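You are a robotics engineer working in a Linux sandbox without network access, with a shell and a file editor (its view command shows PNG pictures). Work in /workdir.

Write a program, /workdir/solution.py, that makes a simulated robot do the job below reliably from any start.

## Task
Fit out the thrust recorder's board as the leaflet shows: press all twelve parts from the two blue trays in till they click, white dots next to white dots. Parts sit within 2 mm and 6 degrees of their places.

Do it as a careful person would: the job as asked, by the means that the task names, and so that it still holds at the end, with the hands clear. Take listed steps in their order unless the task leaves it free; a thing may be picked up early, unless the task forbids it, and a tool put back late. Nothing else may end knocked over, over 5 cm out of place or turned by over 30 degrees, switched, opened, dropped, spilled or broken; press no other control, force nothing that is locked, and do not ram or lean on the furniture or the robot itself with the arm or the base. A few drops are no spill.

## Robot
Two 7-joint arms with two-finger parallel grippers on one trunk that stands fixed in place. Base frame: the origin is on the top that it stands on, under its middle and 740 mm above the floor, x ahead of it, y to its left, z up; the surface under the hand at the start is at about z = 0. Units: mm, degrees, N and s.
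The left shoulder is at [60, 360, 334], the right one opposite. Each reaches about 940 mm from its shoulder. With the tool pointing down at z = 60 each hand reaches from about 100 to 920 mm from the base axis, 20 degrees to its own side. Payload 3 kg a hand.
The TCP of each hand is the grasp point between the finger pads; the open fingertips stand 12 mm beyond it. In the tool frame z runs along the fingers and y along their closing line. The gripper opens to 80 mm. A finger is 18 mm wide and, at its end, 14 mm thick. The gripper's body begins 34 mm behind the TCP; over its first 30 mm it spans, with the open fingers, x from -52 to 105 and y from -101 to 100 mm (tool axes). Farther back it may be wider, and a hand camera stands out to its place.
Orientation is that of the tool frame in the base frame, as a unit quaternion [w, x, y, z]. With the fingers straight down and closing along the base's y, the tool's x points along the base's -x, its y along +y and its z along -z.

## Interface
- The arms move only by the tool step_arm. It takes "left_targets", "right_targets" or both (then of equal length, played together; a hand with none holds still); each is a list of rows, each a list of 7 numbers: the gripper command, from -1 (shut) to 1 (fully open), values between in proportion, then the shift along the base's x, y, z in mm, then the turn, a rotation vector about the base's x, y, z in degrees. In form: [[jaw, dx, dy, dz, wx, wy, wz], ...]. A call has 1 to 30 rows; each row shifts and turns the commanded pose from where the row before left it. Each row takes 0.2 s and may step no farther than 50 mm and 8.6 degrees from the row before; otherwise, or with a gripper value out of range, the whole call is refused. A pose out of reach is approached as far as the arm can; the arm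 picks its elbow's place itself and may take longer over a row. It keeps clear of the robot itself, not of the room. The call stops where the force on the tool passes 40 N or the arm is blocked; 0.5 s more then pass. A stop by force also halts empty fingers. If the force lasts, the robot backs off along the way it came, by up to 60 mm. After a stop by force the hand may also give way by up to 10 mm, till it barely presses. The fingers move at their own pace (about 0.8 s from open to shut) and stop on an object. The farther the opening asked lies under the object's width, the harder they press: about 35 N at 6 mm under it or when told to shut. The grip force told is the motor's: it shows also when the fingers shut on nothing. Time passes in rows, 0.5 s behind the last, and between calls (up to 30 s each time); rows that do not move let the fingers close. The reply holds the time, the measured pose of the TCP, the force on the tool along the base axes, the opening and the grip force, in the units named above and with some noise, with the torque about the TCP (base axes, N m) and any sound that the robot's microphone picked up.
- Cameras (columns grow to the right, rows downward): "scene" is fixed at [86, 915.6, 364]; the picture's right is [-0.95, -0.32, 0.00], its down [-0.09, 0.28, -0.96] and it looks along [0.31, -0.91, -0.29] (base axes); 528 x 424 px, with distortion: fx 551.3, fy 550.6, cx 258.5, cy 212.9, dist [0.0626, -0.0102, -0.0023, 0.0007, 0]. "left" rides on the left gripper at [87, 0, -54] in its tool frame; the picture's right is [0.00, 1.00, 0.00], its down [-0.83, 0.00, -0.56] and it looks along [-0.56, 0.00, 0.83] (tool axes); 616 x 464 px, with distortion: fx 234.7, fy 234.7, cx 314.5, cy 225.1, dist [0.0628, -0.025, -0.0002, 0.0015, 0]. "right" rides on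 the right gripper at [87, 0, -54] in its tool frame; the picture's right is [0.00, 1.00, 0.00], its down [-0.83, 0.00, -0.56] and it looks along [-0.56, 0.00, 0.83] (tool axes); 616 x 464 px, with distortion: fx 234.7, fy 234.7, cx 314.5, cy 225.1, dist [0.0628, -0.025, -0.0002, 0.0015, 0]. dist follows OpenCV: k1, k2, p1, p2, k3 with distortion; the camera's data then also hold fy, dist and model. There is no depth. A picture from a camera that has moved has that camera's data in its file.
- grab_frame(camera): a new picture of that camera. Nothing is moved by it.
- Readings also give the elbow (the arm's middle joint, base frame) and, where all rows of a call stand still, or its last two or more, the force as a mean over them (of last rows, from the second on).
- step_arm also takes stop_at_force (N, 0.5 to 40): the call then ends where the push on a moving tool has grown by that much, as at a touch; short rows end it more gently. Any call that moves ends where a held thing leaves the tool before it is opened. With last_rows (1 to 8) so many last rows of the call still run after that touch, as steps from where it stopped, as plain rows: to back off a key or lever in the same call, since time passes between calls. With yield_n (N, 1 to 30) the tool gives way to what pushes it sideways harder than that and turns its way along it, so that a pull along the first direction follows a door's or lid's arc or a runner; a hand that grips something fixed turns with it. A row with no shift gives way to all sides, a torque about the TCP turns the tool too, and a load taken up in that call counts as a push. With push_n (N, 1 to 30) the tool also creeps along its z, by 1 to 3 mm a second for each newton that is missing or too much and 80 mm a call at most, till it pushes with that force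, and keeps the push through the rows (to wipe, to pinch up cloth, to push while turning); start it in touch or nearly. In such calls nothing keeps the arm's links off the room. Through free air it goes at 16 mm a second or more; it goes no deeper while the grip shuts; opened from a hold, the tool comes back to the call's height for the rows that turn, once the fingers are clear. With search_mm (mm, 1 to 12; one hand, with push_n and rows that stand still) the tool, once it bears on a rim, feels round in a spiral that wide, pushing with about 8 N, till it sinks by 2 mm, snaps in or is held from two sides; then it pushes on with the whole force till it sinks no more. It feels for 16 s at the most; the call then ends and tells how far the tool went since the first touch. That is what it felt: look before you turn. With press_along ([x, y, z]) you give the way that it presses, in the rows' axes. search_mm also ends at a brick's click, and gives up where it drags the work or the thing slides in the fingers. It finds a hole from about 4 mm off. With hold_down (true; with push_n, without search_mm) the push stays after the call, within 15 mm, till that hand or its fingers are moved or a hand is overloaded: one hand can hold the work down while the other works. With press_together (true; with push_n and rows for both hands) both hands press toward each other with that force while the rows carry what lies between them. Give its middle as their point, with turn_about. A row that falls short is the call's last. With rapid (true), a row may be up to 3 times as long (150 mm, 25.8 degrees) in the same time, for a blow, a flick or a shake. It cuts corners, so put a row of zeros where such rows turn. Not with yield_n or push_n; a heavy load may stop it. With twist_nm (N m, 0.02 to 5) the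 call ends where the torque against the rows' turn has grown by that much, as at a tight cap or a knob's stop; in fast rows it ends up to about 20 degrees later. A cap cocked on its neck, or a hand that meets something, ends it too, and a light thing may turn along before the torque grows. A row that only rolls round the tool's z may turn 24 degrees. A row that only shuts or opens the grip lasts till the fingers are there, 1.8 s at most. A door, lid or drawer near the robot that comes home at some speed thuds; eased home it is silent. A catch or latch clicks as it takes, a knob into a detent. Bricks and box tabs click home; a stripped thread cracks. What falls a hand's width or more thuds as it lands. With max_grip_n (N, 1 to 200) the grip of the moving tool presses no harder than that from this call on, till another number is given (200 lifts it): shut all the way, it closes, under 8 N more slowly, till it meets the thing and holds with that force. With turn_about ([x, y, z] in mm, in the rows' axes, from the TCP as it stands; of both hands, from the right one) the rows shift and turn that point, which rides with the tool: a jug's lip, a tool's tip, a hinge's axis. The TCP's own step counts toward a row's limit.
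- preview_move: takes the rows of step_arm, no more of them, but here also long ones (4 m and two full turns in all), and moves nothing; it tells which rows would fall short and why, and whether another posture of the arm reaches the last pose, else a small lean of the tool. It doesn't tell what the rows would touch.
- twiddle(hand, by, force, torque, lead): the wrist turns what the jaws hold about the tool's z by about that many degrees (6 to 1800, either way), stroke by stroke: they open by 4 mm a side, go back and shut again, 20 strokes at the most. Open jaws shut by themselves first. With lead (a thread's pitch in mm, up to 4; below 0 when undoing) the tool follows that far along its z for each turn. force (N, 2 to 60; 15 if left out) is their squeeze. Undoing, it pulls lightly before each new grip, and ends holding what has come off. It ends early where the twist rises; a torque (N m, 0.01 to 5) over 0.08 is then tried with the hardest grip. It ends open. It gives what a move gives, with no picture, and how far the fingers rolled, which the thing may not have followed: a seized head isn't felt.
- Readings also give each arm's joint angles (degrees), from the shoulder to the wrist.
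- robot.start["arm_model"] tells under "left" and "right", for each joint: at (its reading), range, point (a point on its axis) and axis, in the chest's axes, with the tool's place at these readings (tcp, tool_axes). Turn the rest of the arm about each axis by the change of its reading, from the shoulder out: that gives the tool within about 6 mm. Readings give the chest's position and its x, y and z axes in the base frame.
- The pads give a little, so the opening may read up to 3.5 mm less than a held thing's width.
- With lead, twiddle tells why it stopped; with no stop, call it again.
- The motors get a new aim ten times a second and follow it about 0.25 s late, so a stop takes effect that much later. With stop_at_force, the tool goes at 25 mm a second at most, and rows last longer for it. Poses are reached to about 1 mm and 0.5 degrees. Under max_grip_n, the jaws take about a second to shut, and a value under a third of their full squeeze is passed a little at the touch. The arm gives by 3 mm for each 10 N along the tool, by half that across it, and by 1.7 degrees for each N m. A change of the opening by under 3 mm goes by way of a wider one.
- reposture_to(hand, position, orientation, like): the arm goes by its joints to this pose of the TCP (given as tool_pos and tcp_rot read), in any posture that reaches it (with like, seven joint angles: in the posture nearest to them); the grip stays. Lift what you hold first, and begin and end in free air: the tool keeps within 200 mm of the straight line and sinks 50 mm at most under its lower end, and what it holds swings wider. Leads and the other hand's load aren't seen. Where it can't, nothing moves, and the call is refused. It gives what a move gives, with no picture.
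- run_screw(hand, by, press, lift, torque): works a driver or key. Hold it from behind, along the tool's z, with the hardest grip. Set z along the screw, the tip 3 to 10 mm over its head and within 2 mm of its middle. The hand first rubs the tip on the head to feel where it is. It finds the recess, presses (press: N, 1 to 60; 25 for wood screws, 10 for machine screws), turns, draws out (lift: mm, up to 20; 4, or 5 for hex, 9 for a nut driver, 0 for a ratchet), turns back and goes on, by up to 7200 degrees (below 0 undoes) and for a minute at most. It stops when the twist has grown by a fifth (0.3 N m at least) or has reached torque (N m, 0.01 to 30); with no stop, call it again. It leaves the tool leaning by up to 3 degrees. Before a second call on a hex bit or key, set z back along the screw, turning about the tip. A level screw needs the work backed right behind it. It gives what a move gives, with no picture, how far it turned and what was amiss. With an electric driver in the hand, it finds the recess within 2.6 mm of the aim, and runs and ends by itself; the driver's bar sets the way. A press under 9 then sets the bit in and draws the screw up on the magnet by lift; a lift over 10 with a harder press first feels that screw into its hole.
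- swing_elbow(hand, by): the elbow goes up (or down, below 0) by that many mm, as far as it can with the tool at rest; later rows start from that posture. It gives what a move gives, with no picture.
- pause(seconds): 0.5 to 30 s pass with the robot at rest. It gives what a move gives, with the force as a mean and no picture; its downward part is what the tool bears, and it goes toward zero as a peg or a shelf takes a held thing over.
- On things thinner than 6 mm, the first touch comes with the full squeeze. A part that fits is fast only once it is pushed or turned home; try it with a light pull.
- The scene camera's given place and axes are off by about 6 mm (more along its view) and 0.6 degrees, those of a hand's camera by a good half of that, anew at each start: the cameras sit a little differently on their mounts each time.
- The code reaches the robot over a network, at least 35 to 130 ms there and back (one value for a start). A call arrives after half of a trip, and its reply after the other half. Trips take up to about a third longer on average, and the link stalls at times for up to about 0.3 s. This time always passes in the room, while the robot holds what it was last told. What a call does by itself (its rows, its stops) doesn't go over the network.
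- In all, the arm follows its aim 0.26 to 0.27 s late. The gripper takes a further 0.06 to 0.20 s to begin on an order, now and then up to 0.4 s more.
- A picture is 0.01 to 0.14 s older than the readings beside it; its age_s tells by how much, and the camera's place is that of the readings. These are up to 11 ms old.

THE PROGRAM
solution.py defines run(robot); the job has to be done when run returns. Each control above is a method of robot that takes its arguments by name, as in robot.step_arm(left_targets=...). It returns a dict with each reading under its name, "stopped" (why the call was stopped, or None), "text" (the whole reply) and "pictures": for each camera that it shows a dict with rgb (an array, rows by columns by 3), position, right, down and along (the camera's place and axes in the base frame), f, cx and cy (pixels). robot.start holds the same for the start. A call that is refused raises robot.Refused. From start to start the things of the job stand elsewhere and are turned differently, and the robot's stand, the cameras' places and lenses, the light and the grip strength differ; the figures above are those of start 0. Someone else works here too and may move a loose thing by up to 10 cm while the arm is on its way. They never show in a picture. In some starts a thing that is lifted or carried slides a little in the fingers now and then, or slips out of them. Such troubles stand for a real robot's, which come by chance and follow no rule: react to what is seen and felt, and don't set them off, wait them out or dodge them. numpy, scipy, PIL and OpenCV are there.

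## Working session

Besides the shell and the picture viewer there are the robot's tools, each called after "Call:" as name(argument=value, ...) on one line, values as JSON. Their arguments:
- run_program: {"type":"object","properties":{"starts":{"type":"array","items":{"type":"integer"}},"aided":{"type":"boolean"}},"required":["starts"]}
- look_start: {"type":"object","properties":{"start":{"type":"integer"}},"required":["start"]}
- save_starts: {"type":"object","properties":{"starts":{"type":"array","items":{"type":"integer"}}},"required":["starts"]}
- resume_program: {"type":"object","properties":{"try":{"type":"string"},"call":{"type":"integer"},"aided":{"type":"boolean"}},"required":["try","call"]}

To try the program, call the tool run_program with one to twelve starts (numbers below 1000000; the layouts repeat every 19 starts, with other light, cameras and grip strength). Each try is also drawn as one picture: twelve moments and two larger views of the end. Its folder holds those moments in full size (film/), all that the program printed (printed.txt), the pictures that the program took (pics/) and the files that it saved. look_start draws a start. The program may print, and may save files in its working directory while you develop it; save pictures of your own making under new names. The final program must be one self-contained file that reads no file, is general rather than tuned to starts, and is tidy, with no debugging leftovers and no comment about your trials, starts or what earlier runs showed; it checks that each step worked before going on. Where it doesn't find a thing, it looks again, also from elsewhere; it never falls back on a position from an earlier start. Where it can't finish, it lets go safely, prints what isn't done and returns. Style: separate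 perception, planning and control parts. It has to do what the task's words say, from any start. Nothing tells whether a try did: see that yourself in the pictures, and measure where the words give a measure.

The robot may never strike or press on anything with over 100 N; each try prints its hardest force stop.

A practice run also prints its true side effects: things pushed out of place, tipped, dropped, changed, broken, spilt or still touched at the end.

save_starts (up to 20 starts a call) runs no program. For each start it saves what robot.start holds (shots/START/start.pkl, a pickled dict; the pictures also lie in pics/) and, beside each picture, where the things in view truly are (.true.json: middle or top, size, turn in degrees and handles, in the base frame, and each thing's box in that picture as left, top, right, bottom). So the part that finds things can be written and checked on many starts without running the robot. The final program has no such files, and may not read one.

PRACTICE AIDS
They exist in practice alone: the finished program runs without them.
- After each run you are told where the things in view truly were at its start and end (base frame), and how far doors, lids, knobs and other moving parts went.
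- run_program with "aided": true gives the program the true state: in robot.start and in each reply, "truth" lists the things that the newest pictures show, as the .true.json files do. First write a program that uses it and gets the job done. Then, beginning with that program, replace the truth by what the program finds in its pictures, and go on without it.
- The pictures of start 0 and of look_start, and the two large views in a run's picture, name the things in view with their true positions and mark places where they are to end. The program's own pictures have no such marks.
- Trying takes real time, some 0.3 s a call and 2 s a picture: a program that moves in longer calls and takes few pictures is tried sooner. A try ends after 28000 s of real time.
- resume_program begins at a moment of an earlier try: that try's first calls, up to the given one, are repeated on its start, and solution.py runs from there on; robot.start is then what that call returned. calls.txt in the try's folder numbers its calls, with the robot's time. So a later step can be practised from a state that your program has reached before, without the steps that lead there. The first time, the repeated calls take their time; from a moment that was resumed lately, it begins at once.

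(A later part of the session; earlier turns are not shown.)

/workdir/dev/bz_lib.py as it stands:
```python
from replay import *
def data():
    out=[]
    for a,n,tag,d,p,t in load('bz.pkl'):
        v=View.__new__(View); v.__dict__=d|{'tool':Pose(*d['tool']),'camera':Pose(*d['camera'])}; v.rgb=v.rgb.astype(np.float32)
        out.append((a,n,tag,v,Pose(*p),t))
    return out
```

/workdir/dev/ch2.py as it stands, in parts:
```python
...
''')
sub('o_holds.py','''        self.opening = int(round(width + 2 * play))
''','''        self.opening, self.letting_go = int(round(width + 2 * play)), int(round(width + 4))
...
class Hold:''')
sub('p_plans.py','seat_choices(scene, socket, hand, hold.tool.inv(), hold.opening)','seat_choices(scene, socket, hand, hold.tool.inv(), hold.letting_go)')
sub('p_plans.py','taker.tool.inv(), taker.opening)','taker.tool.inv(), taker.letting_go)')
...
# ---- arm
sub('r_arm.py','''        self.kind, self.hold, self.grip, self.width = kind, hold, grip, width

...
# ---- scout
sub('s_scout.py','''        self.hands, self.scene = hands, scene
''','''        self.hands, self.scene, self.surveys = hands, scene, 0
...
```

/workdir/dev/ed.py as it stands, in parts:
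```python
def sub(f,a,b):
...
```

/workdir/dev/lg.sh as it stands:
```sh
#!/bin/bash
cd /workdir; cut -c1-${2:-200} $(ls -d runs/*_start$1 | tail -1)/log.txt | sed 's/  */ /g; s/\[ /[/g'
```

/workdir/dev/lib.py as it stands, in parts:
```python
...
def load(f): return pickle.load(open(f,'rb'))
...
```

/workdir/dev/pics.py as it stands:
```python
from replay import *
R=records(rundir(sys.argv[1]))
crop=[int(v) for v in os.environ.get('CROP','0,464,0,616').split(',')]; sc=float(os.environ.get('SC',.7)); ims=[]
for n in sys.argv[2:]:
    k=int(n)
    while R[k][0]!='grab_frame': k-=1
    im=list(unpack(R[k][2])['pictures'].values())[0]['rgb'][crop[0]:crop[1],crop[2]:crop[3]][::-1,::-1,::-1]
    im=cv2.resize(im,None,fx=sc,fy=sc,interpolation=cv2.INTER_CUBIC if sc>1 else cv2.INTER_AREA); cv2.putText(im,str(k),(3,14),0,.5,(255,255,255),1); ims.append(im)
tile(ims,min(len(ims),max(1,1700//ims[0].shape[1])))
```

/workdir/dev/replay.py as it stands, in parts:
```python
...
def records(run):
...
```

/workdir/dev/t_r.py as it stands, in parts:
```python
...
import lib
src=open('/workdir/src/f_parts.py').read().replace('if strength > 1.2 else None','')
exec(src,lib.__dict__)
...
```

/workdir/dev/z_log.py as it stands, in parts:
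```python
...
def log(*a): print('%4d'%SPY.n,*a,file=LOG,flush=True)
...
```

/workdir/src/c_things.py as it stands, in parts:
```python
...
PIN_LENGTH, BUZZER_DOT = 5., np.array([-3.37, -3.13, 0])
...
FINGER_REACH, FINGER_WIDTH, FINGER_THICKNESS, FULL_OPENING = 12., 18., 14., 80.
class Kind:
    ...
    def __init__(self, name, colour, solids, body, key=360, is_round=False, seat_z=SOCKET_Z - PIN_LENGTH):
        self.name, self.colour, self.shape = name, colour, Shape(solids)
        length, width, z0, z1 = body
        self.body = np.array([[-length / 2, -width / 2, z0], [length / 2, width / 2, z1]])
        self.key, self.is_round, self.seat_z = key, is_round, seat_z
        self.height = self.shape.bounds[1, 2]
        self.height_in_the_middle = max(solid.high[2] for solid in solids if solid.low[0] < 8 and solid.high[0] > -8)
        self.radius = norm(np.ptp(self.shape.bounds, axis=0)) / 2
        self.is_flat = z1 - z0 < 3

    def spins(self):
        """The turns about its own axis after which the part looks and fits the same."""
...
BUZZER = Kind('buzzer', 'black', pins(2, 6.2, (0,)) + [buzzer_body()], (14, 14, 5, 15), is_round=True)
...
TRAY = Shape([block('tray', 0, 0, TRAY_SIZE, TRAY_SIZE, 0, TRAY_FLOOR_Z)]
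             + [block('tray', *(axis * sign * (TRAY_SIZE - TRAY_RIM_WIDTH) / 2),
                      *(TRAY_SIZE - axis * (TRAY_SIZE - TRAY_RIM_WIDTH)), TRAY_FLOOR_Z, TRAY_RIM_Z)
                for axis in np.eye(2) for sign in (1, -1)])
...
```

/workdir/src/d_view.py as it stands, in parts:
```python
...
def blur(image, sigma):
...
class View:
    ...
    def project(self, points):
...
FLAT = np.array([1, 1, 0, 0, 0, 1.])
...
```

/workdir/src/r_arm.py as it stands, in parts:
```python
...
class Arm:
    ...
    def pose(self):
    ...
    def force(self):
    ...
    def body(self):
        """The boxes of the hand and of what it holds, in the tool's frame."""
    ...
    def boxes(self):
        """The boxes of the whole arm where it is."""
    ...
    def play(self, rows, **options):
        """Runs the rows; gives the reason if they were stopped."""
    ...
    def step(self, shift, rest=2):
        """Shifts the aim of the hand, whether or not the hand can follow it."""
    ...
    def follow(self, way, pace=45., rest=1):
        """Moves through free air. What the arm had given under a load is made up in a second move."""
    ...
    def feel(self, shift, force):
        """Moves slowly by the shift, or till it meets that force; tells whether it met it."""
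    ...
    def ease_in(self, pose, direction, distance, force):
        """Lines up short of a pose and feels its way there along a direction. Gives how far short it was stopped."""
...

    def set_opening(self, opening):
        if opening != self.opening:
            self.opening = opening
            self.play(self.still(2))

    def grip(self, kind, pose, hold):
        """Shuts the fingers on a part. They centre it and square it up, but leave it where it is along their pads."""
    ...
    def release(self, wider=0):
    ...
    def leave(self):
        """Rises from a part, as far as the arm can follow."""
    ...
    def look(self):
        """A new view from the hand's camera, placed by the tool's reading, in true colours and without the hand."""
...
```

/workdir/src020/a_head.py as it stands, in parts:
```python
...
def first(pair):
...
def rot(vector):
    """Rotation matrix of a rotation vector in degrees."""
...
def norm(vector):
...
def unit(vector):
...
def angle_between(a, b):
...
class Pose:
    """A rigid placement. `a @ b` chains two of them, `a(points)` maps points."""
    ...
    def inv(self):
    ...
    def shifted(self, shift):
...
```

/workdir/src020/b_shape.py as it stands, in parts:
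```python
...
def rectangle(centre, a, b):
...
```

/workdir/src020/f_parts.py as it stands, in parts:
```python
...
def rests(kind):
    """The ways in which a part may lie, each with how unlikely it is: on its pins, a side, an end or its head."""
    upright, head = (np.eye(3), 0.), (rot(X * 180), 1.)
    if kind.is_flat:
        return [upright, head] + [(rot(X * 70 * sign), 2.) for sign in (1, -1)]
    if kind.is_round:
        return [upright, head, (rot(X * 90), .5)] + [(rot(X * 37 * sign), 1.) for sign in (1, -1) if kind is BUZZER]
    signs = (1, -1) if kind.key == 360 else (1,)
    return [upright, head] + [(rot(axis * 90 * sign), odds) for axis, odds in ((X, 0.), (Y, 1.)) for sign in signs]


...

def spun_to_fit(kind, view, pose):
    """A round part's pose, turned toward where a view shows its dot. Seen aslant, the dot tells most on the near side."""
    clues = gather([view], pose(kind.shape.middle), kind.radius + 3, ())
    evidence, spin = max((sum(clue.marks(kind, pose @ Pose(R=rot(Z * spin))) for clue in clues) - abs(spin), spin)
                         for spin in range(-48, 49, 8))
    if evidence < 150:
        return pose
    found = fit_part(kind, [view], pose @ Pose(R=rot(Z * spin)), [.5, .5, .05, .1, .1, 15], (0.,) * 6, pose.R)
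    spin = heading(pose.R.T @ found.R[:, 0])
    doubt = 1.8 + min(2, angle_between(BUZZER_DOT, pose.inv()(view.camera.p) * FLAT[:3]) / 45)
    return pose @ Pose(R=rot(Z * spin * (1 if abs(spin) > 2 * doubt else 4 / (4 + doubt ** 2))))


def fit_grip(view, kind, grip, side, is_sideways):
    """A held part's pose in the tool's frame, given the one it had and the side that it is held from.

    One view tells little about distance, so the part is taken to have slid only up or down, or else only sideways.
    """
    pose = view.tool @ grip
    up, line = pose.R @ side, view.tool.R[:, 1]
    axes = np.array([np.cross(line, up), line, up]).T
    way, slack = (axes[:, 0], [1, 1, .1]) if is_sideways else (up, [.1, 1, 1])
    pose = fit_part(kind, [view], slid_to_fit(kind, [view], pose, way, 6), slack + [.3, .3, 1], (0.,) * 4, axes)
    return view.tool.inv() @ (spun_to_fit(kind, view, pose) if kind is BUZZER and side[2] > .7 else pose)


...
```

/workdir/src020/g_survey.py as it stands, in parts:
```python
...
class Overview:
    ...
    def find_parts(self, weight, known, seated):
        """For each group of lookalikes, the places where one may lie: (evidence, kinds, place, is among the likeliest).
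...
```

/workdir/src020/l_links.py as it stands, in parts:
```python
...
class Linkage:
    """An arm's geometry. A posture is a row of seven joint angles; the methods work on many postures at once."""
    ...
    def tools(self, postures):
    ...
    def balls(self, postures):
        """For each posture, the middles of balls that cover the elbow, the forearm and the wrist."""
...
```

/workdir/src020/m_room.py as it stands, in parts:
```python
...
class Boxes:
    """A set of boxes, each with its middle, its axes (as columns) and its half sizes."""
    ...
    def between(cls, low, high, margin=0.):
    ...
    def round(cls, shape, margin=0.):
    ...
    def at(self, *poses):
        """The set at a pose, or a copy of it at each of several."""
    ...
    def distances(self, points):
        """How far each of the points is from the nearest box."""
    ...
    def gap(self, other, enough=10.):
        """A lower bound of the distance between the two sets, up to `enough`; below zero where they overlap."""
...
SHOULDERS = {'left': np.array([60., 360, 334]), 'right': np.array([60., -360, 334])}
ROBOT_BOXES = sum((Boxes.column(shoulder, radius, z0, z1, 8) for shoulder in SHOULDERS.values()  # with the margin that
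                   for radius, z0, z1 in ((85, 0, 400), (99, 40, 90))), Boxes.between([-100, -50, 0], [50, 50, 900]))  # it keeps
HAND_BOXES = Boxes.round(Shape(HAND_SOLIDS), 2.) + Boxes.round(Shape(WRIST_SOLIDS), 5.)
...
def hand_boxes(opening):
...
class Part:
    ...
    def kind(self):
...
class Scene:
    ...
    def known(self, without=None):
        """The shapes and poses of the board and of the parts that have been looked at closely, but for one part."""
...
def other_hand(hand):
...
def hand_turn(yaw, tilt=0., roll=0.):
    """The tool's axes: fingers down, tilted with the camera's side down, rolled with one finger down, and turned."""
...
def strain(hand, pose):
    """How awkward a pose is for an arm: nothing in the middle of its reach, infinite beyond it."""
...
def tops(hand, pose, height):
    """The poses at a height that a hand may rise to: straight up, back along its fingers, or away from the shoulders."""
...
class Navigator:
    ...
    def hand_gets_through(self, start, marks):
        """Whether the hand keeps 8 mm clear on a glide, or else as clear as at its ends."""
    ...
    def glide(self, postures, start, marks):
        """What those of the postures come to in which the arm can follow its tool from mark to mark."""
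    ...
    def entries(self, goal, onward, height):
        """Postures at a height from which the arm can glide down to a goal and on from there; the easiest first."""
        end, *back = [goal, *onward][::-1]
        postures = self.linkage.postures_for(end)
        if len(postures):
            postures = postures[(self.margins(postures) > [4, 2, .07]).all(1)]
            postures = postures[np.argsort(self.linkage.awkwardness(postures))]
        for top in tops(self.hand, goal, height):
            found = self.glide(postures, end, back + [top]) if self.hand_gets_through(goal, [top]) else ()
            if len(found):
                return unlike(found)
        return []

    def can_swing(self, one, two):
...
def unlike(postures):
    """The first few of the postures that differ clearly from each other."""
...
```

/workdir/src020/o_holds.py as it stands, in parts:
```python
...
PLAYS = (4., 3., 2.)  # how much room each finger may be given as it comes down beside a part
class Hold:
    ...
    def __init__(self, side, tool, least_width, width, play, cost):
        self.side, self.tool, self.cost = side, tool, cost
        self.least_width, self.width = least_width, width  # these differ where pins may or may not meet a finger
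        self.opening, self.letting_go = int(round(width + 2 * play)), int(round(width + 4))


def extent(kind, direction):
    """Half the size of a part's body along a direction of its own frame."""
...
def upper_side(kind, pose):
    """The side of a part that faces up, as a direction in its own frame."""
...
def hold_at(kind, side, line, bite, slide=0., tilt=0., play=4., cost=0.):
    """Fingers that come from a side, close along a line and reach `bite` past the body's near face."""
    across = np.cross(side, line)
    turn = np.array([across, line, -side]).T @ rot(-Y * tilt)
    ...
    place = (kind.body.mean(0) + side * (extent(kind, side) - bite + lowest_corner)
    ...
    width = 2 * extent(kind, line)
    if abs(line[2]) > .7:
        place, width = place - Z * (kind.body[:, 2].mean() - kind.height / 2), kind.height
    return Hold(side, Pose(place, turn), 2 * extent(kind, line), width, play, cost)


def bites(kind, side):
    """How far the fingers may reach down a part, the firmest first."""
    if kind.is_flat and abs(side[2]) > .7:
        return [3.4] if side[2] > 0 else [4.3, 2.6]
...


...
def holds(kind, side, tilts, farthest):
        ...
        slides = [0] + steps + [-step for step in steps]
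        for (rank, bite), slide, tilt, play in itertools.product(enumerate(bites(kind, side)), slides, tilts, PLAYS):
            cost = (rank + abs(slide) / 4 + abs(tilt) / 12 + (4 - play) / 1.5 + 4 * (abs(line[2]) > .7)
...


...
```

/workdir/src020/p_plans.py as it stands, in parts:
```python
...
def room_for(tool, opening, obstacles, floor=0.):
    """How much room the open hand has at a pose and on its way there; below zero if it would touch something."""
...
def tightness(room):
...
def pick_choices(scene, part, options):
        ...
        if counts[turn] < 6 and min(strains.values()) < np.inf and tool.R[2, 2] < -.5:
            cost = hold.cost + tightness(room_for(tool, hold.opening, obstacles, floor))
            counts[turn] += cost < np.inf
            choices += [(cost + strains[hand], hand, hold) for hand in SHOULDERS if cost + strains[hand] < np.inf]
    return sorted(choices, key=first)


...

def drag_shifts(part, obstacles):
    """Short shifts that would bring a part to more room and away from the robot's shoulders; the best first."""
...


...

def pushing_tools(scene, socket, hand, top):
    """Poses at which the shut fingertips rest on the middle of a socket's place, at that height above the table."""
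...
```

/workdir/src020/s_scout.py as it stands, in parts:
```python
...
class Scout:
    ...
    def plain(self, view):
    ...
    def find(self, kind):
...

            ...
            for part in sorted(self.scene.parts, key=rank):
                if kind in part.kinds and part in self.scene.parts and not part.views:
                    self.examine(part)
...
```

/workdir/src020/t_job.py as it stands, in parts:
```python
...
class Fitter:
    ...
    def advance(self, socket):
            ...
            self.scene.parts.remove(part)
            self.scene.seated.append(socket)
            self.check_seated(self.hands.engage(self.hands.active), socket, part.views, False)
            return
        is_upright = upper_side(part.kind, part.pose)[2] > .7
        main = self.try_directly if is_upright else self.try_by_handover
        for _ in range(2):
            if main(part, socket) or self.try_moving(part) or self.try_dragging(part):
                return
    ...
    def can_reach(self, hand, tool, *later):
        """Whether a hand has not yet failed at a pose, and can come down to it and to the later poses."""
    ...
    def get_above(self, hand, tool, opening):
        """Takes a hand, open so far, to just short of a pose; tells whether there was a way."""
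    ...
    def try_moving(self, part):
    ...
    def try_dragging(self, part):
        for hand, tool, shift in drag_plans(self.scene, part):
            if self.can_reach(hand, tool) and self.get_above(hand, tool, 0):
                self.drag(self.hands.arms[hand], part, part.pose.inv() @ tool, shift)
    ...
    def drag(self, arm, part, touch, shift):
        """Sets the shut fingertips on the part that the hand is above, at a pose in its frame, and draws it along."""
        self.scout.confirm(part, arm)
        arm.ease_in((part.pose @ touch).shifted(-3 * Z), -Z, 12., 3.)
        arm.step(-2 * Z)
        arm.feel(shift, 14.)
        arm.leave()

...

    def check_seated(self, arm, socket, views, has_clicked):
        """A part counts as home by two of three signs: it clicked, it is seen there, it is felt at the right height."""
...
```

```bash
cd /workdir; dev/lg.sh 82 400 | grep -A1 note_all | head -8; dev/lg.sh 82 160 | sed -n '12,62p'; cd dev; python3 pics.py 82 381 400 416
```

```text
 129 note_all leaflet [419. 40. 0.] trays [[265.0, 295.0], [265.0, -215.0]]
 rela[390, -80] ampl[422, 414] ampl[464, -222] knob[340, -317] curr[264, -126] ampl[232, 352] ampl[320, -179] fuse[234, -294] disp[322, 294] proc[344, 213] cloc[384, 132] knob[412, 331] ampl[439, 405]? disp[344, 282]? curr[247, -122]? fuse[248, -477]? fuse[350, -524]? ampl[478, -236]? proc[322, 202]? rela[400, -92]? disp[300, 306]? proc[367, 223]? rela[378, -69]? fuse[318, -482]? disp[232, 35
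--
 295 note_all leaflet [419. 39. 0.] trays [[264.0, 295.0], [265.0, -216.0]]
 rela[390, -81] ampl[448, 459] knob[340, -316] curr[264, -127] fuse[234, -295] proc[344, 213] disp[322, 294] cloc[384, 132] knob[412, 332] fuse[350, -525]? fuse[246, -478]? fuse[316, -483]? curr[247, -123]? disp[344, 282]? rela[379, -69]? proc[322, 203]? disp[300, 306]? proc[367, 224]? ampl[434, 473] ampl[457, 443] cloc[378, 116]? rela[400, -93]? (10s)
--
 494 note_all leaflet [419. 39. 0.] trays [[265.0, -215.0], [265.0, 294.0]]
 rela[390, -79] knob[340, -316] ampl[322, -180] ampl[232, 353] proc[344, 213] disp[322, 294] cloc[384, 132] knob[412, 332] disp[344, 282]? rela[400, -91]? proc[322, 203]? proc[367, 224]? disp[300, 306]? fuse[247, -475] fuse[352, -523]? rela[378, -69]? fuse[324, -492]? disp[232, 353]? cloc[378, 116]? (11s)
 106 try_travel NO left [431.9 450.3 246.6] y0 t34 
 113 try_travel NO right [431.9 -29.7 246.6] y0 t34 
 122 try_travel NO right [431.9 -199.7 246.6] y0 t34 
 125 try_travel NO right [431.9 -369.7 246.6] y0 t34 
 129 follow_board True 0.48 [0.3 -0.4 0. 0.1] 
 129 note_all leaflet [419. 40. 0.] trays [[265.0, 295.0], [265.0, -215.0]]
 rela[390, -80] ampl[422, 414] ampl[464, -222] knob[340, -317] curr[264, -126] ampl[232, 352] ampl[320, -179] fuse[234, -294] disp[322, 294] proc[344, 213]
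 129 ===== THRUST t=162 cpu=60
 137 recognise 1v None amplifier [422. 414. 10.] 
 140 recognise 1v None amplifier [422. 414. 10.] 
 148 recognise 1v amplifier [464.9 -221.1 5.8] y131 up[0. 0. 1.] low0.4 s5.1 m0.17 TRUE d[-0.1 -0.1 0.8] dyaw -0 tilt 0 
 155 recognise 2v amplifier [464.9 -221.1 5.7] y131 up[0. 0. 1.] low0.3 s4.2 m0.17 TRUE d[-0.1 -0.1 0.7] dyaw 0 tilt 0 (4s)
 158 pick right [463.5 -222.4 18.7] y41 t12 in part [0. 1.9 18.3] open 38 cost 1.5
 159 refit 3v [0. -0.1 -0.1 0.1] s4.3 TRUE d[-0.1 -0.2 0.7] dyaw 0 tilt 0 
 163 ease_in short -0.2 off [0.8 0.4 -0. ] F [0.5 0.2 1.3] 
 165 grip w 28.9/30.0 F [-0.3 -0.5 0.2] 
 175 fit_grip [-0.1 0.1 -0.5 0.1 0. 0.5] marks [-151, 25] TRUE d[0.2 -0.1 -0.9] dyaw -1 tilt 0 
 175 follow_board True 0.42 [0.2 0.6 -0.1 -0.2] 
 187 heard: snap
 189 press True h0.7 [307.4 106.5 37.7] y-182 t12 6.9/1 6.1/2 5.1/1 4.6/4 4.1/6 4.0/6 3.6/9 1.2/7 0.7/10 0.7/4 side [-0.4 -0.1] F [-4. 3.] 
 192 refit 1v [-1. 0.5 0. -1.6] s0.4 TRUE d[-1.1 -0. 0.1] dyaw -2 tilt 0 
 192 ===== TORQUE t=268 cpu=82
 201 recognise 1v terminal plug [231.4 350.8 11.8] y153 up[-0. 1. -0.] low6.0 s5.2 m0.11 TRUE d[0.4 -0.2 1.8] dyaw 0 tilt 90 
 204 recognise 2v terminal plug [231.6 350.8 10.3] y153 up[0. 1. -0.] low4.5 s4.7 m0.03 TRUE d[0.6 -0.2 0.3] dyaw 0 tilt 90 (5s)
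 211 recognise 1v terminal plug [320.6 -176.5 12.8] y11 up[-0. 1. 0.] low7.0 s5.5 m0.08 TRUE d[-0.4 -0.5 2.8] dyaw -0 tilt 90 
 214 recognise 2v terminal plug [320.6 -176.4 10.2] y11 up[-0. 1. 0.] low4.4 s3.7 m0.04 TRUE d[-0.4 -0.4 0.2] dyaw 0 tilt 90 (5s)
 224 recognise 1v None amplifier [439. 405. 10.] 
 227 recognise 1v None amplifier [439. 405. 10.] 
 238 recognise 1v None amplifier [478. -236. 10.] 
 245 recognise 1v None amplifier [478. -236. 10.] 
 256 recognise 1v None amplifier [406. 423. 10.] 
 259 recognise 1v None amplifier [406. 423. 10.] 
 295 follow_board True 0.48 [-0.2 -0.2 -0.1 0.2] 
 295 note_all leaflet [419. 39. 0.] trays [[264.0, 295.0], [265.0, -216.0]]
 rela[390, -81] ampl[448, 459] knob[340, -316] curr[264, -127] fuse[234, -295] proc[344, 213] disp[322, 294] cloc[384, 132] knob[412, 332] fuse[350, -525]?
 303 recognise 1v amplifier [448.2 460.7 6.5] y126 up[-0. -0. 1.] low1.2 s5.6 m0.16 TRUE d[0.2 -0.3 1.5] dyaw -0 tilt 0 
 309 recognise 2v amplifier [448.2 460.7 5.7] y126 up[-0. -0. 1.] low0.3 s4.7 m0.16 TRUE d[0.2 -0.3 0.7] dyaw -0 tilt 0 
 309 recognise 2v None amplifier [434. 473. 10.] (4s)
 309 recognise 2v None amplifier [457. 443. 10.] (4s)
 315 recognise 1v None amplifier [434. 473. 10.] 
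 321 recognise 1v None amplifier [434. 473. 10.] 
 327 recognise 1v None amplifier [457. 443. 10.] 
 333 recognise 1v None amplifier [457. 443. 10.] 
 339 pick left [448.2 460.7 18. ] y-234 t0 in part [0. 0. 17.7] open 28 cost 0.0
 340 refit 3v [-0.1 0.1 0.3 -0.1] s5.1 TRUE d[0.1 -0.2 1. ] dyaw -0 tilt 0 
 342 ease_in short 0.3 off [-0.3 0.5 -0.3] F [-0.2 -0.4 -1. ] 
 344 grip w 18.9/20.0 F [0. 0.3 0.7] 
 352 fit_grip [0. 0.1 -0.4 0.1 0.1 0.5] marks [490, 68] TRUE d[0.4 0.7 -0.9] dyaw -0 tilt 1 
 352 follow_board True 0.47 [-0.1 0.5 0.2 -0.3] 
 362 heard: snap
 363 press True h0.4 [302.5 60.3 37.7] y-92 t0 8.0/1 6.7/1 6.2/1 5.2/2 4.6/5 4.1/7 4.0/9 3.2/12 0.4/8 0.5/1 side [-0.3 0. ] F [2. -1.] 
```

View /workdir/dev/v.png

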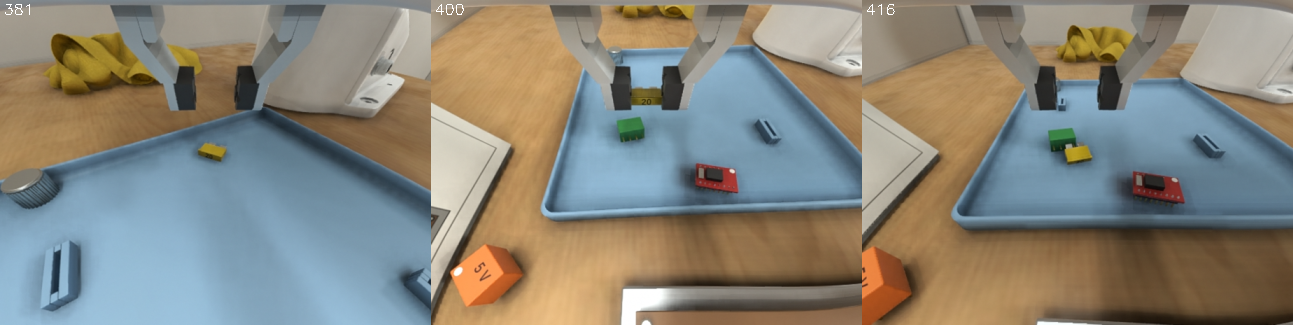

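```bash
cd /workdir; grep -n "self.parts = \[\]" src0*/m_room.py src/m_room.py runs/020_start82/solution.py; sed -n '/def note_all/,/def note_part/p' src020/m_room.py; sed -n '/def note_all/,/def note_part/p' src019/m_room.py; cat dev/ed.py; cat dev/bench.py | head -50
```

```text
src015/m_room.py:123:        self.trays, self.parts = [], []
src017/m_room.py:123:        self.trays, self.parts = [], []
src017/m_room.py:147:        self.parts = []
src019/m_room.py:131:        self.trays, self.parts = [], []
src019/m_room.py:164:        self.parts = []
src020/m_room.py:131:        self.trays, self.parts = [], []
src/m_room.py:131:        self.trays, self.parts = [], []
runs/020_start82/solution.py:1311:        self.trays, self.parts = [], []
    def note_all(self, overview):
        """Takes in all that a new survey shows."""
        self.note_leaflet(overview, 4.)
        self.trays = overview.find_trays()
        self.small = Boxes()
        for tray in self.trays:
            stands, pose = overview.find_stands(tray)
            self.small += Boxes.between(TRAY.low[1:], TRAY.high[1:], .3).at(tray) + Boxes.round(stands, .3).at(pose)
        leaflet = grow(overview.covered_by(LEAFLET, self.leaflet @ LEAFLET_LEAN, 10), 2)
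        board = grow(overview.footprint(BOARD_BASE, self.board), 2)
        trays = [grow(overview.footprint(TRAY, tray), 5) for tray in self.trays]
        bulk, clutter = overview.find_clutter(np.any([leaflet, grow(board, 5)] + trays, axis=0))
        self.standing += boxes_over(clutter, overview.chart, CLUTTER_HEIGHT)
        self.note_room(*overview.find_table())
        weight = np.select([leaflet | bulk, grow(clutter, 5), board], [0, .2, .5], 1)
        found = sorted(overview.find_parts(weight, self.known(), self.seated), key=first, reverse=True)
        self.parts = [Part(kinds, place, is_likely) for strength, kinds, place, is_likely in found
                      if strength > (.08 if is_likely else .2) and ROBOT_BOXES.distances(place) > 14]

    def note_part(self, part, finding, views):
    def note_all(self, overview):
        """Takes in all that a new survey shows."""
        self.note_leaflet(overview, 4.)
        self.trays = overview.find_trays()
        self.small = Boxes()
        for tray in self.trays:
            stands, pose = overview.find_stands(tray)
            self.small += Boxes.between(TRAY.low[1:], TRAY.high[1:], .3).at(tray) + Boxes.round(stands, .3).at(pose)
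        leaflet = grow(overview.covered_by(LEAFLET, self.leaflet @ LEAFLET_LEAN, 10), 2)
        board = grow(overview.footprint(BOARD_BASE, self.board), 2)
        trays = [grow(overview.footprint(TRAY, tray), 5) for tray in self.trays]
        bulk, clutter = overview.find_clutter(np.any([leaflet, grow(board, 5)] + trays, axis=0))
        self.standing += boxes_over(clutter, overview.chart, CLUTTER_HEIGHT)
        self.note_room(*overview.find_table())
        weight = np.select([leaflet | bulk, grow(clutter, 5), board], [0, .2, .5], 1)
        self.parts = []
        found = sorted(overview.find_parts(weight, self.known(), self.seated), key=first, reverse=True)
        self.parts = [Part(kinds, place, is_likely) for strength, kinds, place, is_likely in found
                      if strength > (.08 if is_likely else .2)]

    def note_part(self, part, finding, views):
def sub(f,a,b):
    f='/workdir/'+(f if '/' in f else 'src/'+f); s=open(f).read(); assert s.count(a)==1,(f,s.count(a),a); open(f,'w').write(s.replace(a,b))
from lib import *
def things(s):
    T=[]
    for f in glob.glob(f'/workdir/shots/{s}/pics/*.true.json'):
        j=json.load(open(f)); j=j if isinstance(j,list) else j.get('things') or list(j.values())[0]
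        for t in j:
            if not any(u['name']==t['name'] and norm(np.subtract(u['centre'],t['centre']))<3 for u in T): T.append(t)
    return T
def scene_of(s,known=True):
    T=things(s); sc=Scene(); get=lambda w:[t for t in T if w in t['name']]
    b=get('carrier')[0]; sc.board=Pose([*b['centre'][:2],0],rot(Z*b['yaw']))
    l=get('leaflet')[0]; R=rot(Z*(l['yaw']+90)); sc.leaflet=Pose(np.r_[l['centre'][:2],0]-R@X*96.5,R)
    sc.note_room(sc.leaflet.p[1]-735,sc.leaflet.p[1]+700); sc.standing=(Boxes.round(LEAFLET,4).at(sc.leaflet@LEAFLET_LEAN)+Boxes.between([LEAFLET_DEPTH+15,-2000,0],[600,2000,2000]).at(sc.leaflet))
    tr=[t['centre'] for t in get(' tray')]
    if len(tr)==1: tr.append([365,tr[0][1]+510])
    sc.trays=[Pose([*c[:2],0]) for c in tr]
    for t in sc.trays: sc.small+=Boxes.between(TRAY.low[1:],TRAY.high[1:],.3).at(t)
    for t in T:
        w=t['name'].split()
        if len(w)>1 and w[1] in KN and 'tray' not in w:
            k=KN[w[1]]; R=rot(Z*t['yaw'])
            if t['tilt']>170: R=R@rot(X*180)
            elif t['tilt']>45: R=R@(rot(Y*90) if k is FUSE and t['foot_top_z'][1]>15 else rot(X*(90 if s%2 else -90)))
            p=Pose(t['centre']-R@k.shape.middle,R); p=p.shifted(Z*(sc.floor_at(np.array(t['centre']))-lowest(k,p)))
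            part=Part((k,),p.p); part.identify(k,p,[]); sc.parts.append(part)
        elif t.get('size') and not any(x in t['name'] for x in('carrier','leaflet',' tray')):
            sc.standing+=Boxes([[0,0,0]],np.eye(3),np.array(t['size'])/2+5).at(Pose(t['centre'],rot(Z*t['yaw'])))
    return sc,T
if __name__=='__main__':
  for s in range(int(sys.argv[1]),int(sys.argv[2])):
    sc,T=scene_of(s); out=[]
    for sock in SOCKETS:
        P=[p for p in sc.parts if p.kind is sock.kind]
        if not P: out.append(sock.label+':missing'); continue
        part=P[0]; up=upper_side(part.kind,part.pose)[2]>.7
        pl=(direct_plans(sc,part,sock,'left') if up else handover_plans(sc,part,sock))
        w='%s%s'%(sock.label,part.place[:2].round().astype(int).tolist())
        if pl:
            if pl[0][1].cost>2.5 or len(pl)<2: out.append('%s %s%d c%.1f'%(w,'d' if up else 'h',len(pl),pl[0][1].cost))
        else:
            pl=move_plans(sc,part)
            out.append('%s MOVE%d c%.1f'%(w,len(pl),pl[0][1].cost) if pl else '%s DRAG%d'%(w,len(list(drag_plans(sc,part)))))
        sc.parts.remove(part); sc.seated.append(sock)
    print(s,' | '.join(out),flush=True)
```

```bash
cd /workdir/dev; export OMP_NUM_THREADS=1; python3 - <<'E'
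from ed import sub
sub('m_room.py',"""        found = sorted(overview.find_parts(weight, self.known(), self.seated), key=first, reverse=True)
""","""        self.parts = []  # so that the parts known so far aren't taken for background
        found = sorted(overview.find_parts(weight, self.known(), self.seated), key=first, reverse=True)
""")
E
cat > t_ref.py <<'E'
from replay import *
for d in sorted(glob.glob('/workdir/runs/020_start*')):
    R=records(d); rd=dict(R[0][2]); st=R[0][2]; ch=Pose(rd['chest position'],np.transpose(rd['chest axes'])); LK={h:Linkage(st['arm_model'][h],ch) for h in SHOULDERS}
    ok=[]
    for n,(name,k,r) in enumerate(R):
        if name=='reposture_to':
            h=k['hand']; q0=np.array(rd[h+'_joint angles']); q1=np.array(k['like']); o=other_hand(h)
            Q=np.linspace(q0,q1,30); T=LK[h].tools(Q); pl=np.array([t.p for t in T])
            line=unit(pl[-1]-pl[0]); stray=np.linalg.norm(np.cross(pl-pl[0],line),axis=1).max(); stray2=np.linalg.norm(pl-np.linspace(pl[0],pl[-1],30),axis=1).max()
            b=LK[h].balls(Q); bo=LK[o].balls(rd[o+'_joint angles'])[0]; do=np.linalg.norm(b[:,:,None]-bo,axis=3).min()
            hand=HAND_BOXES.at(*T).gap(ROBOT_BOXES,200); lr=ROBOT_BOXES.distances(b).min()
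            s='%s %4d %s q0 %s q1 %s stray %.0f/%.0f sink %.0f other %.0f hand %.0f links %.0f play %.0f'%(d[-2:],n,h[0],q0.round().astype(int).tolist(),q1.round().astype(int).tolist(),stray,stray2,pl[[0,-1],2].min()-pl[:,2].min(),do,hand,lr,LK[h].play(q1))
            if isinstance(r,str): print('REF',s,pl[0].round(),pl[-1].round())
            else: ok.append((stray,stray2,pl[[0,-1],2].min()-pl[:,2].min(),do,hand,lr,abs(q1-q0).max()))
        if isinstance(r,dict) and name in('step_arm','reposture_to'): rd.update(r)
    ok=np.array(ok); print(d[-2:],len(ok),'ok max',ok.max(0).round(),'min',ok.min(0).round())
E
python3 t_ref.py | sed 's/, /,/g; s/  */ /g'
```

```text
REF 78 829 r q0 [22,-7,44,166,14,19,7] q1 [37,8,6,144,98,31,-138] stray 12/19 sink 0 other 538 hand 82 links 81 play 30 [221. -60. 110.] [400. -3. 147.]
78 117 ok max [164. 167. 13. 656. 200. 242. 162.] min [ 0. 0. 0. 213. 12. 65. 15.]
REF 79 331 r q0 [34,5,8,146,94,29,-134] q1 [34,2,0,157,0,21,28] stray 3/13 sink 0 other 599 hand 166 links 154 play 17 [400. -16. 157.] [ 390. -137. 110.]
79 50 ok max [151. 151. 31. 664. 200. 242. 172.] min [ 0. 1. 0. 213. 17. 73. 15.]
REF 80 524 l q0 [-5,-11,6,169,-13,40,-17] q1 [44,-39,-79,173,-71,41,-27] stray 42/56 sink 0 other 645 hand 63 links 79 play 1 [321. 374. 110.] [326. 419. 110.]
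80 103 ok max [157. 157. 30. 667. 200. 242. 186.] min [ 1. 1. 0. 351. 18. 72. 15.]
REF 82 499 r q0 [-42,-1,56,152,-27,61,2] q1 [-125,33,113,173,-64,56,-11] stray 28/58 sink 27 other 639 hand 50 links 75 play 1 [ 380. -347. 138.] [ 297. -390. 110.]
82 90 ok max [162. 170. 28. 669. 200. 243. 130.] min [ 0. 0. 0. 366. 26. 79. 13.]
REF 85 388 r q0 [47,19,20,127,-16,14,-118] q1 [69,34,8,106,11,37,-82] stray 11/13 sink 0 other 389 hand 14 links 77 play 65 [282. 219. 181.] [185. 284. 110.]
85 356 ok max [164. 165. 27. 653. 200. 243. 175.] min [ 0. 0. 0. 215. 8. 66. 9.]
REF 86 443 l q0 [-2,10,58,166,-23,17,-83] q1 [-57,21,105,168,-51,27,-142] stray 13/20 sink 0 other 612 hand 58 links 101 play 6 [196. 82. 60.] [210. 84. 110.]
REF 86 944 l q0 [-19,9,50,165,-36,17,36] q1 [-66,22,86,165,-74,15,31] stray 10/17 sink 0 other 638 hand 101 links 120 play 9 [306. 158. 60.] [318. 131. 110.]
86 457 ok max [153. 153. 27. 677. 200. 242. 238.] min [ 0. 0. 0. 215. 12. 70. 14.]
REF 87 583 l q0 [92,29,-94,171,57,21,37] q1 [124,-2,-58,146,38,23,-37] stray 122/125 sink 16 other 447 hand 90 links 93 play 28 [331. 504. 110.] [254. -93. 199.]
87 77 ok max [147. 149. 27. 670. 200. 242. 160.] min [ 0. 1. 0. 214. 1. 68. 20.]
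REF 88 172 r q0 [46,17,0,134,0,29,-48] q1 [75,26,2,119,-36,36,-73] stray 17/17 sink 1 other 426 hand 7 links 83 play 55 [421. 11. 110.] [221. 213. 110.]
REF 88 173 r q0 [46,17,0,134,0,29,-48] q1 [54,29,24,117,-49,42,-66] stray 13/13 sink 8 other 439 hand 7 links 102 play 57 [421. 11. 110.] [221. 213. 110.]
REF 88 175 r q0 [40,27,24,125,-32,40,-53] q1 [35,37,46,116,-64,52,-59] stray 11/11 sink 0 other 447 hand 7 links 111 play 58 [309. 110. 80.] [221. 213. 110.]
REF 88 182 r q0 [58,12,12,125,-47,37,-64] q1 [67,29,12,116,-62,46,-54] stray 2/2 sink 0 other 425 hand 7 links 95 play 58 [296. 183. 217.] [247. 213. 110.]
REF 88 183 r q0 [58,12,12,125,-47,37,-64] q1 [45,34,36,115,-73,57,-50] stray 8/13 sink 0 other 427 hand 7 links 104 play 59 [296. 183. 217.] [247. 213. 110.]
REF 88 184 r q0 [58,12,12,125,-47,37,-64] q1 [65,19,15,117,-54,51,-64] stray 1/1 sink 0 other 375 hand 7 links 87 play 57 [296. 183. 217.] [247. 213. 200.]
REF 88 185 r q0 [58,12,12,125,-47,37,-64] q1 [41,24,42,116,-63,59,-59] stray 12/13 sink 5 other 373 hand 7 links 92 play 58 [296. 183. 217.] [247. 213. 200.]
REF 88 187 r q0 [41,24,38,120,-61,54,-60] q1 [23,36,65,115,-76,71,-55] stray 11/15 sink 1 other 371 hand 7 links 94 play 59 [257. 186. 163.] [247. 213. 200.]
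REF 88 468 l q0 [91,7,-59,171,47,8,-154] q1 [61,-9,7,172,4,17,-68] stray 25/31 sink 2 other 567 hand 56 links 82 play 2 [333. 272. 63.] [184. 73. 110.]
88 61 ok max [166. 166. 27. 667. 200. 233. 141.] min [ 1. 1. 0. 302. 10. 50. 16.]
REF 89 386 l q0 [-49,11,62,147,-34,59,-3] q1 [-100,38,108,173,-58,74,8] stray 23/37 sink 20 other 681 hand 33 links 77 play 1 [406. 321. 117.] [244. 340. 110.]
REF 89 387 l q0 [-49,11,62,147,-34,59,-3] q1 [81,-40,-74,173,-59,75,8] stray 121/125 sink 0 other 636 hand 33 links 79 play 1 [406. 321. 117.] [244. 340. 110.]
89 52 ok max [151. 152. 30. 650. 200. 237. 123.] min [ 0. 1. 0. 319. 34. 65. 17.]
90 275 ok max [166. 166. 7. 658. 200. 242. 140.] min [ 0. 0. 0. 328. 92. 81. 13.]
REF 91 576 l q0 [-79,6,70,163,-50,42,-31] q1 [-152,36,101,172,-68,38,-45] stray 34/37 sink 14 other 693 hand 62 links 87 play 2 [334. 438. 77.] [303. 498. 110.]
REF 91 577 l q0 [-79,6,70,163,-50,42,-31] q1 [-116,21,86,167,-59,40,-38] stray 6/11 sink 3 other 693 hand 62 links 110 play 7 [334. 438. 77.] [299. 454. 66.]
91 67 ok max [164. 165. 7. 692. 200. 242. 163.] min [ 1. 1. 0. 215. 69. 74. 14.]
92 228 ok max [169. 169. 30. 669. 200. 242. 264.] min [ 0. 1. 0. 301. 5. 65. 19.]
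```

```bash
cd /workdir/dev; export OMP_NUM_THREADS=1; python3 - <<'E'
from ed import sub
import re
# --- buzzer spin
s=open('/workdir/src/f_parts.py').read()
a=s.index('def spun_to_fit'); b=s.index('def fit_grip')
s=s[:a]+'''def buzzer_spin(view, pose):
    """How far the buzzer is turned from a pose, by the line from the hole in its top to its dot; 0 if they don't show."""
    pitch = .15
    grid = np.stack(np.meshgrid(*[np.arange(-60, 61) * pitch] * 2, [15.05]), -1)[:, :, 0]
    radius = np.linalg.norm(grid[..., :2], axis=2)
    light = np.log(cv2.remap(view.rgb.min(2), np.float32(view.project(pose(grid))), None, cv2.INTER_CUBIC).clip(0) + .03)
    light = np.clip(light - np.median(light[radius < 5.5]), -.05, .55)
    hole, dot = (blur(light, .6 * size / pitch) - blur(light, 1.3 * size / pitch) for size in (1.2, 1.75))

    def likeness(spin):
        shift = np.c_[np.eye(2), -(rot(Z * spin) @ BUZZER_DOT)[:2] / pitch]
        return np.sqrt((hole.clip(0) * cv2.warpAffine(dot, shift, dot.shape).clip(0))[radius < 2.5].max())

    spin = max(range(-48, 49), key=likeness)
    return spin if likeness(spin) > .1 else 0


def spun_to_fit(view, pose):
    """The held buzzer's pose, turned toward what a view shows. Seen aslant, its dot tells most on the near side."""
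    spin = buzzer_spin(view, pose)
    doubt = 1.6 if angle_between(BUZZER_DOT, pose.inv()(view.camera.p) * FLAT[:3]) < 60 else 3.5
    return pose @ Pose(R=rot(Z * spin * (1 if abs(spin) > 2.5 * doubt else 4 / (4 + doubt ** 2))))


'''+s[b:]
s=s.replace('spun_to_fit(kind, view, pose) if kind is BUZZER','spun_to_fit(view, pose) if kind is BUZZER')
s=s.replace('rot(X * 70 * sign), 2.','rot(X * 74 * sign), 2.')
open('/workdir/src/f_parts.py','w').write(s)
# --- holds along the pins
sub('o_holds.py','''    if abs(line[2]) > .7:
        place, width''','''    if abs(line[2]) > .7 and not kind.pins:
        place, width''')
sub('o_holds.py','''def bites(kind, side):
    """How far the fingers may reach down a part, the firmest first."""
''','''def bites(kind, side, line=Y):
    """How far the fingers may reach down a part, the firmest first. They never squeeze on pins, which stick in the pads."""
    if abs(line[2]) > .7 and kind.pins:
        above_pins = extent(kind, side) - max(side[:2] @ pin[:2] for pin in kind.pins) - 1.8
        return [above_pins] * int(above_pins > 3)
''')
sub('o_holds.py','''itertools.product(enumerate(bites(kind, side)), slides, tilts, PLAYS):''','''itertools.product(enumerate(bites(kind, side, line)), slides, tilts, PLAYS):''')
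sub('o_holds.py','''# these differ where pins may or may not meet a finger''','''# these differ where the fuse's blades may meet a finger''')
sub('c_things.py','''        self.is_flat = z1 - z0 < 3
''','''        self.is_flat = z1 - z0 < 3
        self.pins = [(solid.low + solid.high) / 2 for solid in solids if solid.faces[0][2][0] == 'pin']
''')
# --- closing sweep
sub('p_plans.py','''            cost = hold.cost + tightness(room_for(tool, hold.opening, obstacles, floor))
''','''            cost = hold.cost + tightness(room_for(tool, hold.opening, obstacles, floor))
            if cost < np.inf and hand_boxes(round(hold.least_width)).at(tool).gap(obstacles) < 0:
                continue  # something stands between a finger and the part
''')
# --- drags
s=open('/workdir/src/p_plans.py').read()
a=s.index('def drag_shifts'); b=s.index('def pushing_tools')
s=s[:a]+'''def stands_on_edge(part):
    return part.kind.is_flat and abs(upper_side(part.kind, part.pose)[2]) < .7


def drag_shifts(part, obstacles):
    """Short shifts that would tip a module off its edge, or bring a part to more room, away from the shoulders."""
    away = min(((part.place - shoulder) * FLAT[:3] for shoulder in SHOULDERS.values()), key=norm)
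    shifts = []
    for turn in range(0, 360, 15):
        shift = rot(Z * turn) @ X * 28
        rooms = [part.boxes().at(Pose(share * shift)).gap(obstacles, 20.) for share in (0, .3, .6, 1)]
        onto_pins = -part.pose.R[:, 2] @ shift * stands_on_edge(part)
        if min(rooms[1:]) > min(rooms[0], 1.) - .5:
            shifts.append((rooms[-1] + unit(away) @ shift * (norm(away) < 270) + 4 * abs(onto_pins) + onto_pins, shift))
    return [shift for _, shift in sorted(shifts, key=first, reverse=True)]


def touches():
    """Ways to set the shut fingertips, or one open one, on something: (cost, opening, the tool's pose on the origin)."""
    for yaw, tilt, roll, finger in itertools.product(range(0, 360, 15), (0, 25, -25, -45, -50), (0, 12, -12, 25, -25),
                                                     (0, 1, -1)):
        turn, half = hand_turn(yaw, tilt, roll), FINGER_THICKNESS / (1 + abs(finger))
        tips = rectangle(FINGER_REACH * Z + finger * (FULL_OPENING / 2 + half) * Y, FINGER_WIDTH / 2 * X, half * Y) @ turn.T
        if finger * turn[2, 1] < .01:
            yield (abs(tilt) / 15 + abs(roll) / 8 + abs(finger), FULL_OPENING * abs(finger),
                   Pose(-tips[tips[:, 2] < tips[:, 2].min() + 1].mean(0), turn))


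def drag_plans(scene, part):
    """Ways to draw a part along under the fingertips: (hand, opening, the tool's pose on the part, the shift)."""
    obstacles = scene.obstacles(part)
    with_floors = obstacles + Boxes.between(TRAY.low[0], TRAY.high[0]).at(*scene.trays)
    middle = np.r_[part.pose(part.kind.body.mean(0))[:2], part.pose(part.kind.shape.corners)[:, 2].max()]
    plans, shifts = [], drag_shifts(part, obstacles)[:3]
    for (cost, opening, touch), (rank, shift), ahead in itertools.product(touches(), enumerate(shifts), (0, 3)):
        tool = touch.shifted(middle + ahead * unit(shift))
        plans += [(cost + rank / 2 + ahead / 4 + strain(hand, tool), hand, opening, tool, shift) for hand in SHOULDERS]
    open_plans = ((hand, opening, tool, shift) for cost, hand, opening, tool, shift in sorted(plans, key=first)
                  if cost < np.inf and all(room_for(pose, opening, with_floors) > .5 for pose in (tool, tool.shifted(shift))))
    return itertools.islice(open_plans, 120)


'''+s[b:]
open('/workdir/src/p_plans.py','w').write(s)
sub('t_job.py','''        for hand, tool, shift in drag_plans(self.scene, part):
            if self.can_reach(hand, tool) and self.get_above(hand, tool, 0):''','''        for hand, opening, tool, shift in drag_plans(self.scene, part):
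            if self.can_reach(hand, tool) and self.get_above(hand, tool, opening):''')
sub('t_job.py','''Sets the shut fingertips on the part''','''Sets the fingertips on the part''')
sub('t_job.py','''        arm.step(-2 * Z)
        arm.feel(shift, 14.)
''','''        arm.rub(shift, 5.)
''')
sub('r_arm.py','''    def set_opening(self, opening):''','''    def rub(self, shift, push, count=8):
        """Moves sideways in small steps and keeps pushing down with about that force; stops where something resists."""
        for share in [0, 0] + [1 / count] * count:
            if self.step(share * shift + np.clip(.25 * (self.force[2] - push), -1, 1) * Z) or norm(self.force[:2]) > 12:
                break

    def set_opening(self, opening):''')
sub('t_job.py','''            if main(part, socket) or self.try_moving(part) or self.try_dragging(part):''','''            if not stands_on_edge(part) and (main(part, socket) or self.try_moving(part)) or self.try_dragging(part):''')
# --- entries
sub('m_room.py','''        for top in tops(self.hand, goal, height):
            found = self.glide(postures, end, back + [top]) if self.hand_gets_through(goal, [top]) else ()
            if len(found):
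                return unlike(found)
        return []
''','''        easy, cramped = [], []  # the robot seldom swings to where a joint is near its end, or the hand near its body
        for top in tops(self.hand, goal, height):
            if not easy and self.hand_gets_through(goal, [top]):
                is_roomy = self.body.at(top).gap(ROBOT_BOXES, 21.) > 20
                for posture in self.glide(postures, end, back + [top]):
                    (easy if is_roomy and self.linkage.play(posture) > 11 else cramped).append(posture)
        return unlike(easy + cramped)
''')
# --- find
sub('s_scout.py','''                if kind in part.kinds and part in self.scene.parts and not part.views:''','''                if kind in part.kinds and part in self.scene.parts and not part.views and (is_fresh or part.is_likely):''')
# --- straighten
sub('t_job.py','''                self.scene.seated.append(socket)
                arm.release()
                arm.leave()
                self.check_seated(arm, socket, [self.scout.plain(arm.look())], has_clicked)
                return
''','''                self.scene.seated.append(socket)
                self.check_seated(arm, socket, [self.let_go_of_seated(arm, socket)], has_clicked)
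                return
''')
sub('t_job.py','''    def check_seated(self, arm, socket, views, has_clicked):''','''    def let_go_of_seated(self, arm, socket, turns_left=2):
        """Lets go of a part in its socket and gives a view of it. The buzzer's socket has play: it may need turning."""
        hold, tool, seat = arm.load.hold, arm.pose, self.scene.board @ socket.seat
        arm.release()
        arm.leave()
        view = self.scout.plain(arm.look())
        spin = buzzer_spin(view, seat) if socket.kind is BUZZER and turns_left else 0
        if abs(spin) > 4 and arm.ease_in(tool, -Z, 12., 5.) < 2:
            arm.grip(BUZZER, seat, hold)
            arm.follow([seat @ Pose(R=rot(-Z * spin)) @ seat.inv() @ arm.pose])
            return self.let_go_of_seated(arm, socket, turns_left - 1)
        return view

    def check_seated(self, arm, socket, views, has_clicked):''')
E
cat > bz_4.py <<'E'
from bz_lib import *
import lib
D=data(); rng=np.random.default_rng(1)
A=np.array([angle_between(BUZZER_DOT,p.inv()(v.camera.p)*FLAT[:3]) for a,n,tag,v,p,t in D]); H=np.array([d[2]=='held' for d in D])
for off in(0,15,-30):
    e=np.array([buzzer_spin(v,p.shifted(rng.normal(size=3)*.5)@Pose(R=rot(-Z*off)))-off for a,n,tag,v,p,t in D])
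    print(off,' '.join('%.1f/%d'%(np.sqrt((e[m]**2).mean()),abs(e[m]).max()) for m in(H&(A<60),H&(A>60)&(A<120),H&(A>120),~H&(A<60),~H&(A>60))),[(D[i][0][-2:],D[i][1],int(A[i]),int(e[i])) for i in np.flatnonzero(abs(e)>6)])
e=[buzzer_spin(v,p.shifted([25,9,0])) for a,n,tag,v,p,t in D if tag=='post']; print('elsewhere',e)
E
python3 bz_4.py
```

```text
0 1.6/3 3.7/9 4.1/11 1.7/3 1.9/3 [('52', 436, 71, 9), ('59', 1156, 138, -9), ('60', 1106, 131, 11)]
15 0.9/2 5.1/15 9.9/15 1.2/3 1.4/3 [('52', 436, 71, -15), ('54', 962, 138, -15), ('59', 1156, 138, -11), ('60', 873, 148, -15), ('60', 893, 147, -15), ('60', 1133, 126, -15), ('60', 1136, 126, -15), ('60', 1160, 126, -15)]
-30 1.0/2 9.7/30 17.0/30 1.4/3 1.4/3 [('47', 877, 133, -8), ('52', 436, 71, 30), ('54', 962, 138, 30), ('60', 893, 147, 30), ('60', 1133, 126, 30), ('60', 1136, 126, 30), ('60', 1160, 126, 30)]
elsewhere [47, 0, 0, 0, 0, 0, 0, 0, 0, -48, 0, 0, 0, 0, 0, 0, 0, 0, 0, 0, -43, 0, 0, 0, 0, -41, 0]
```

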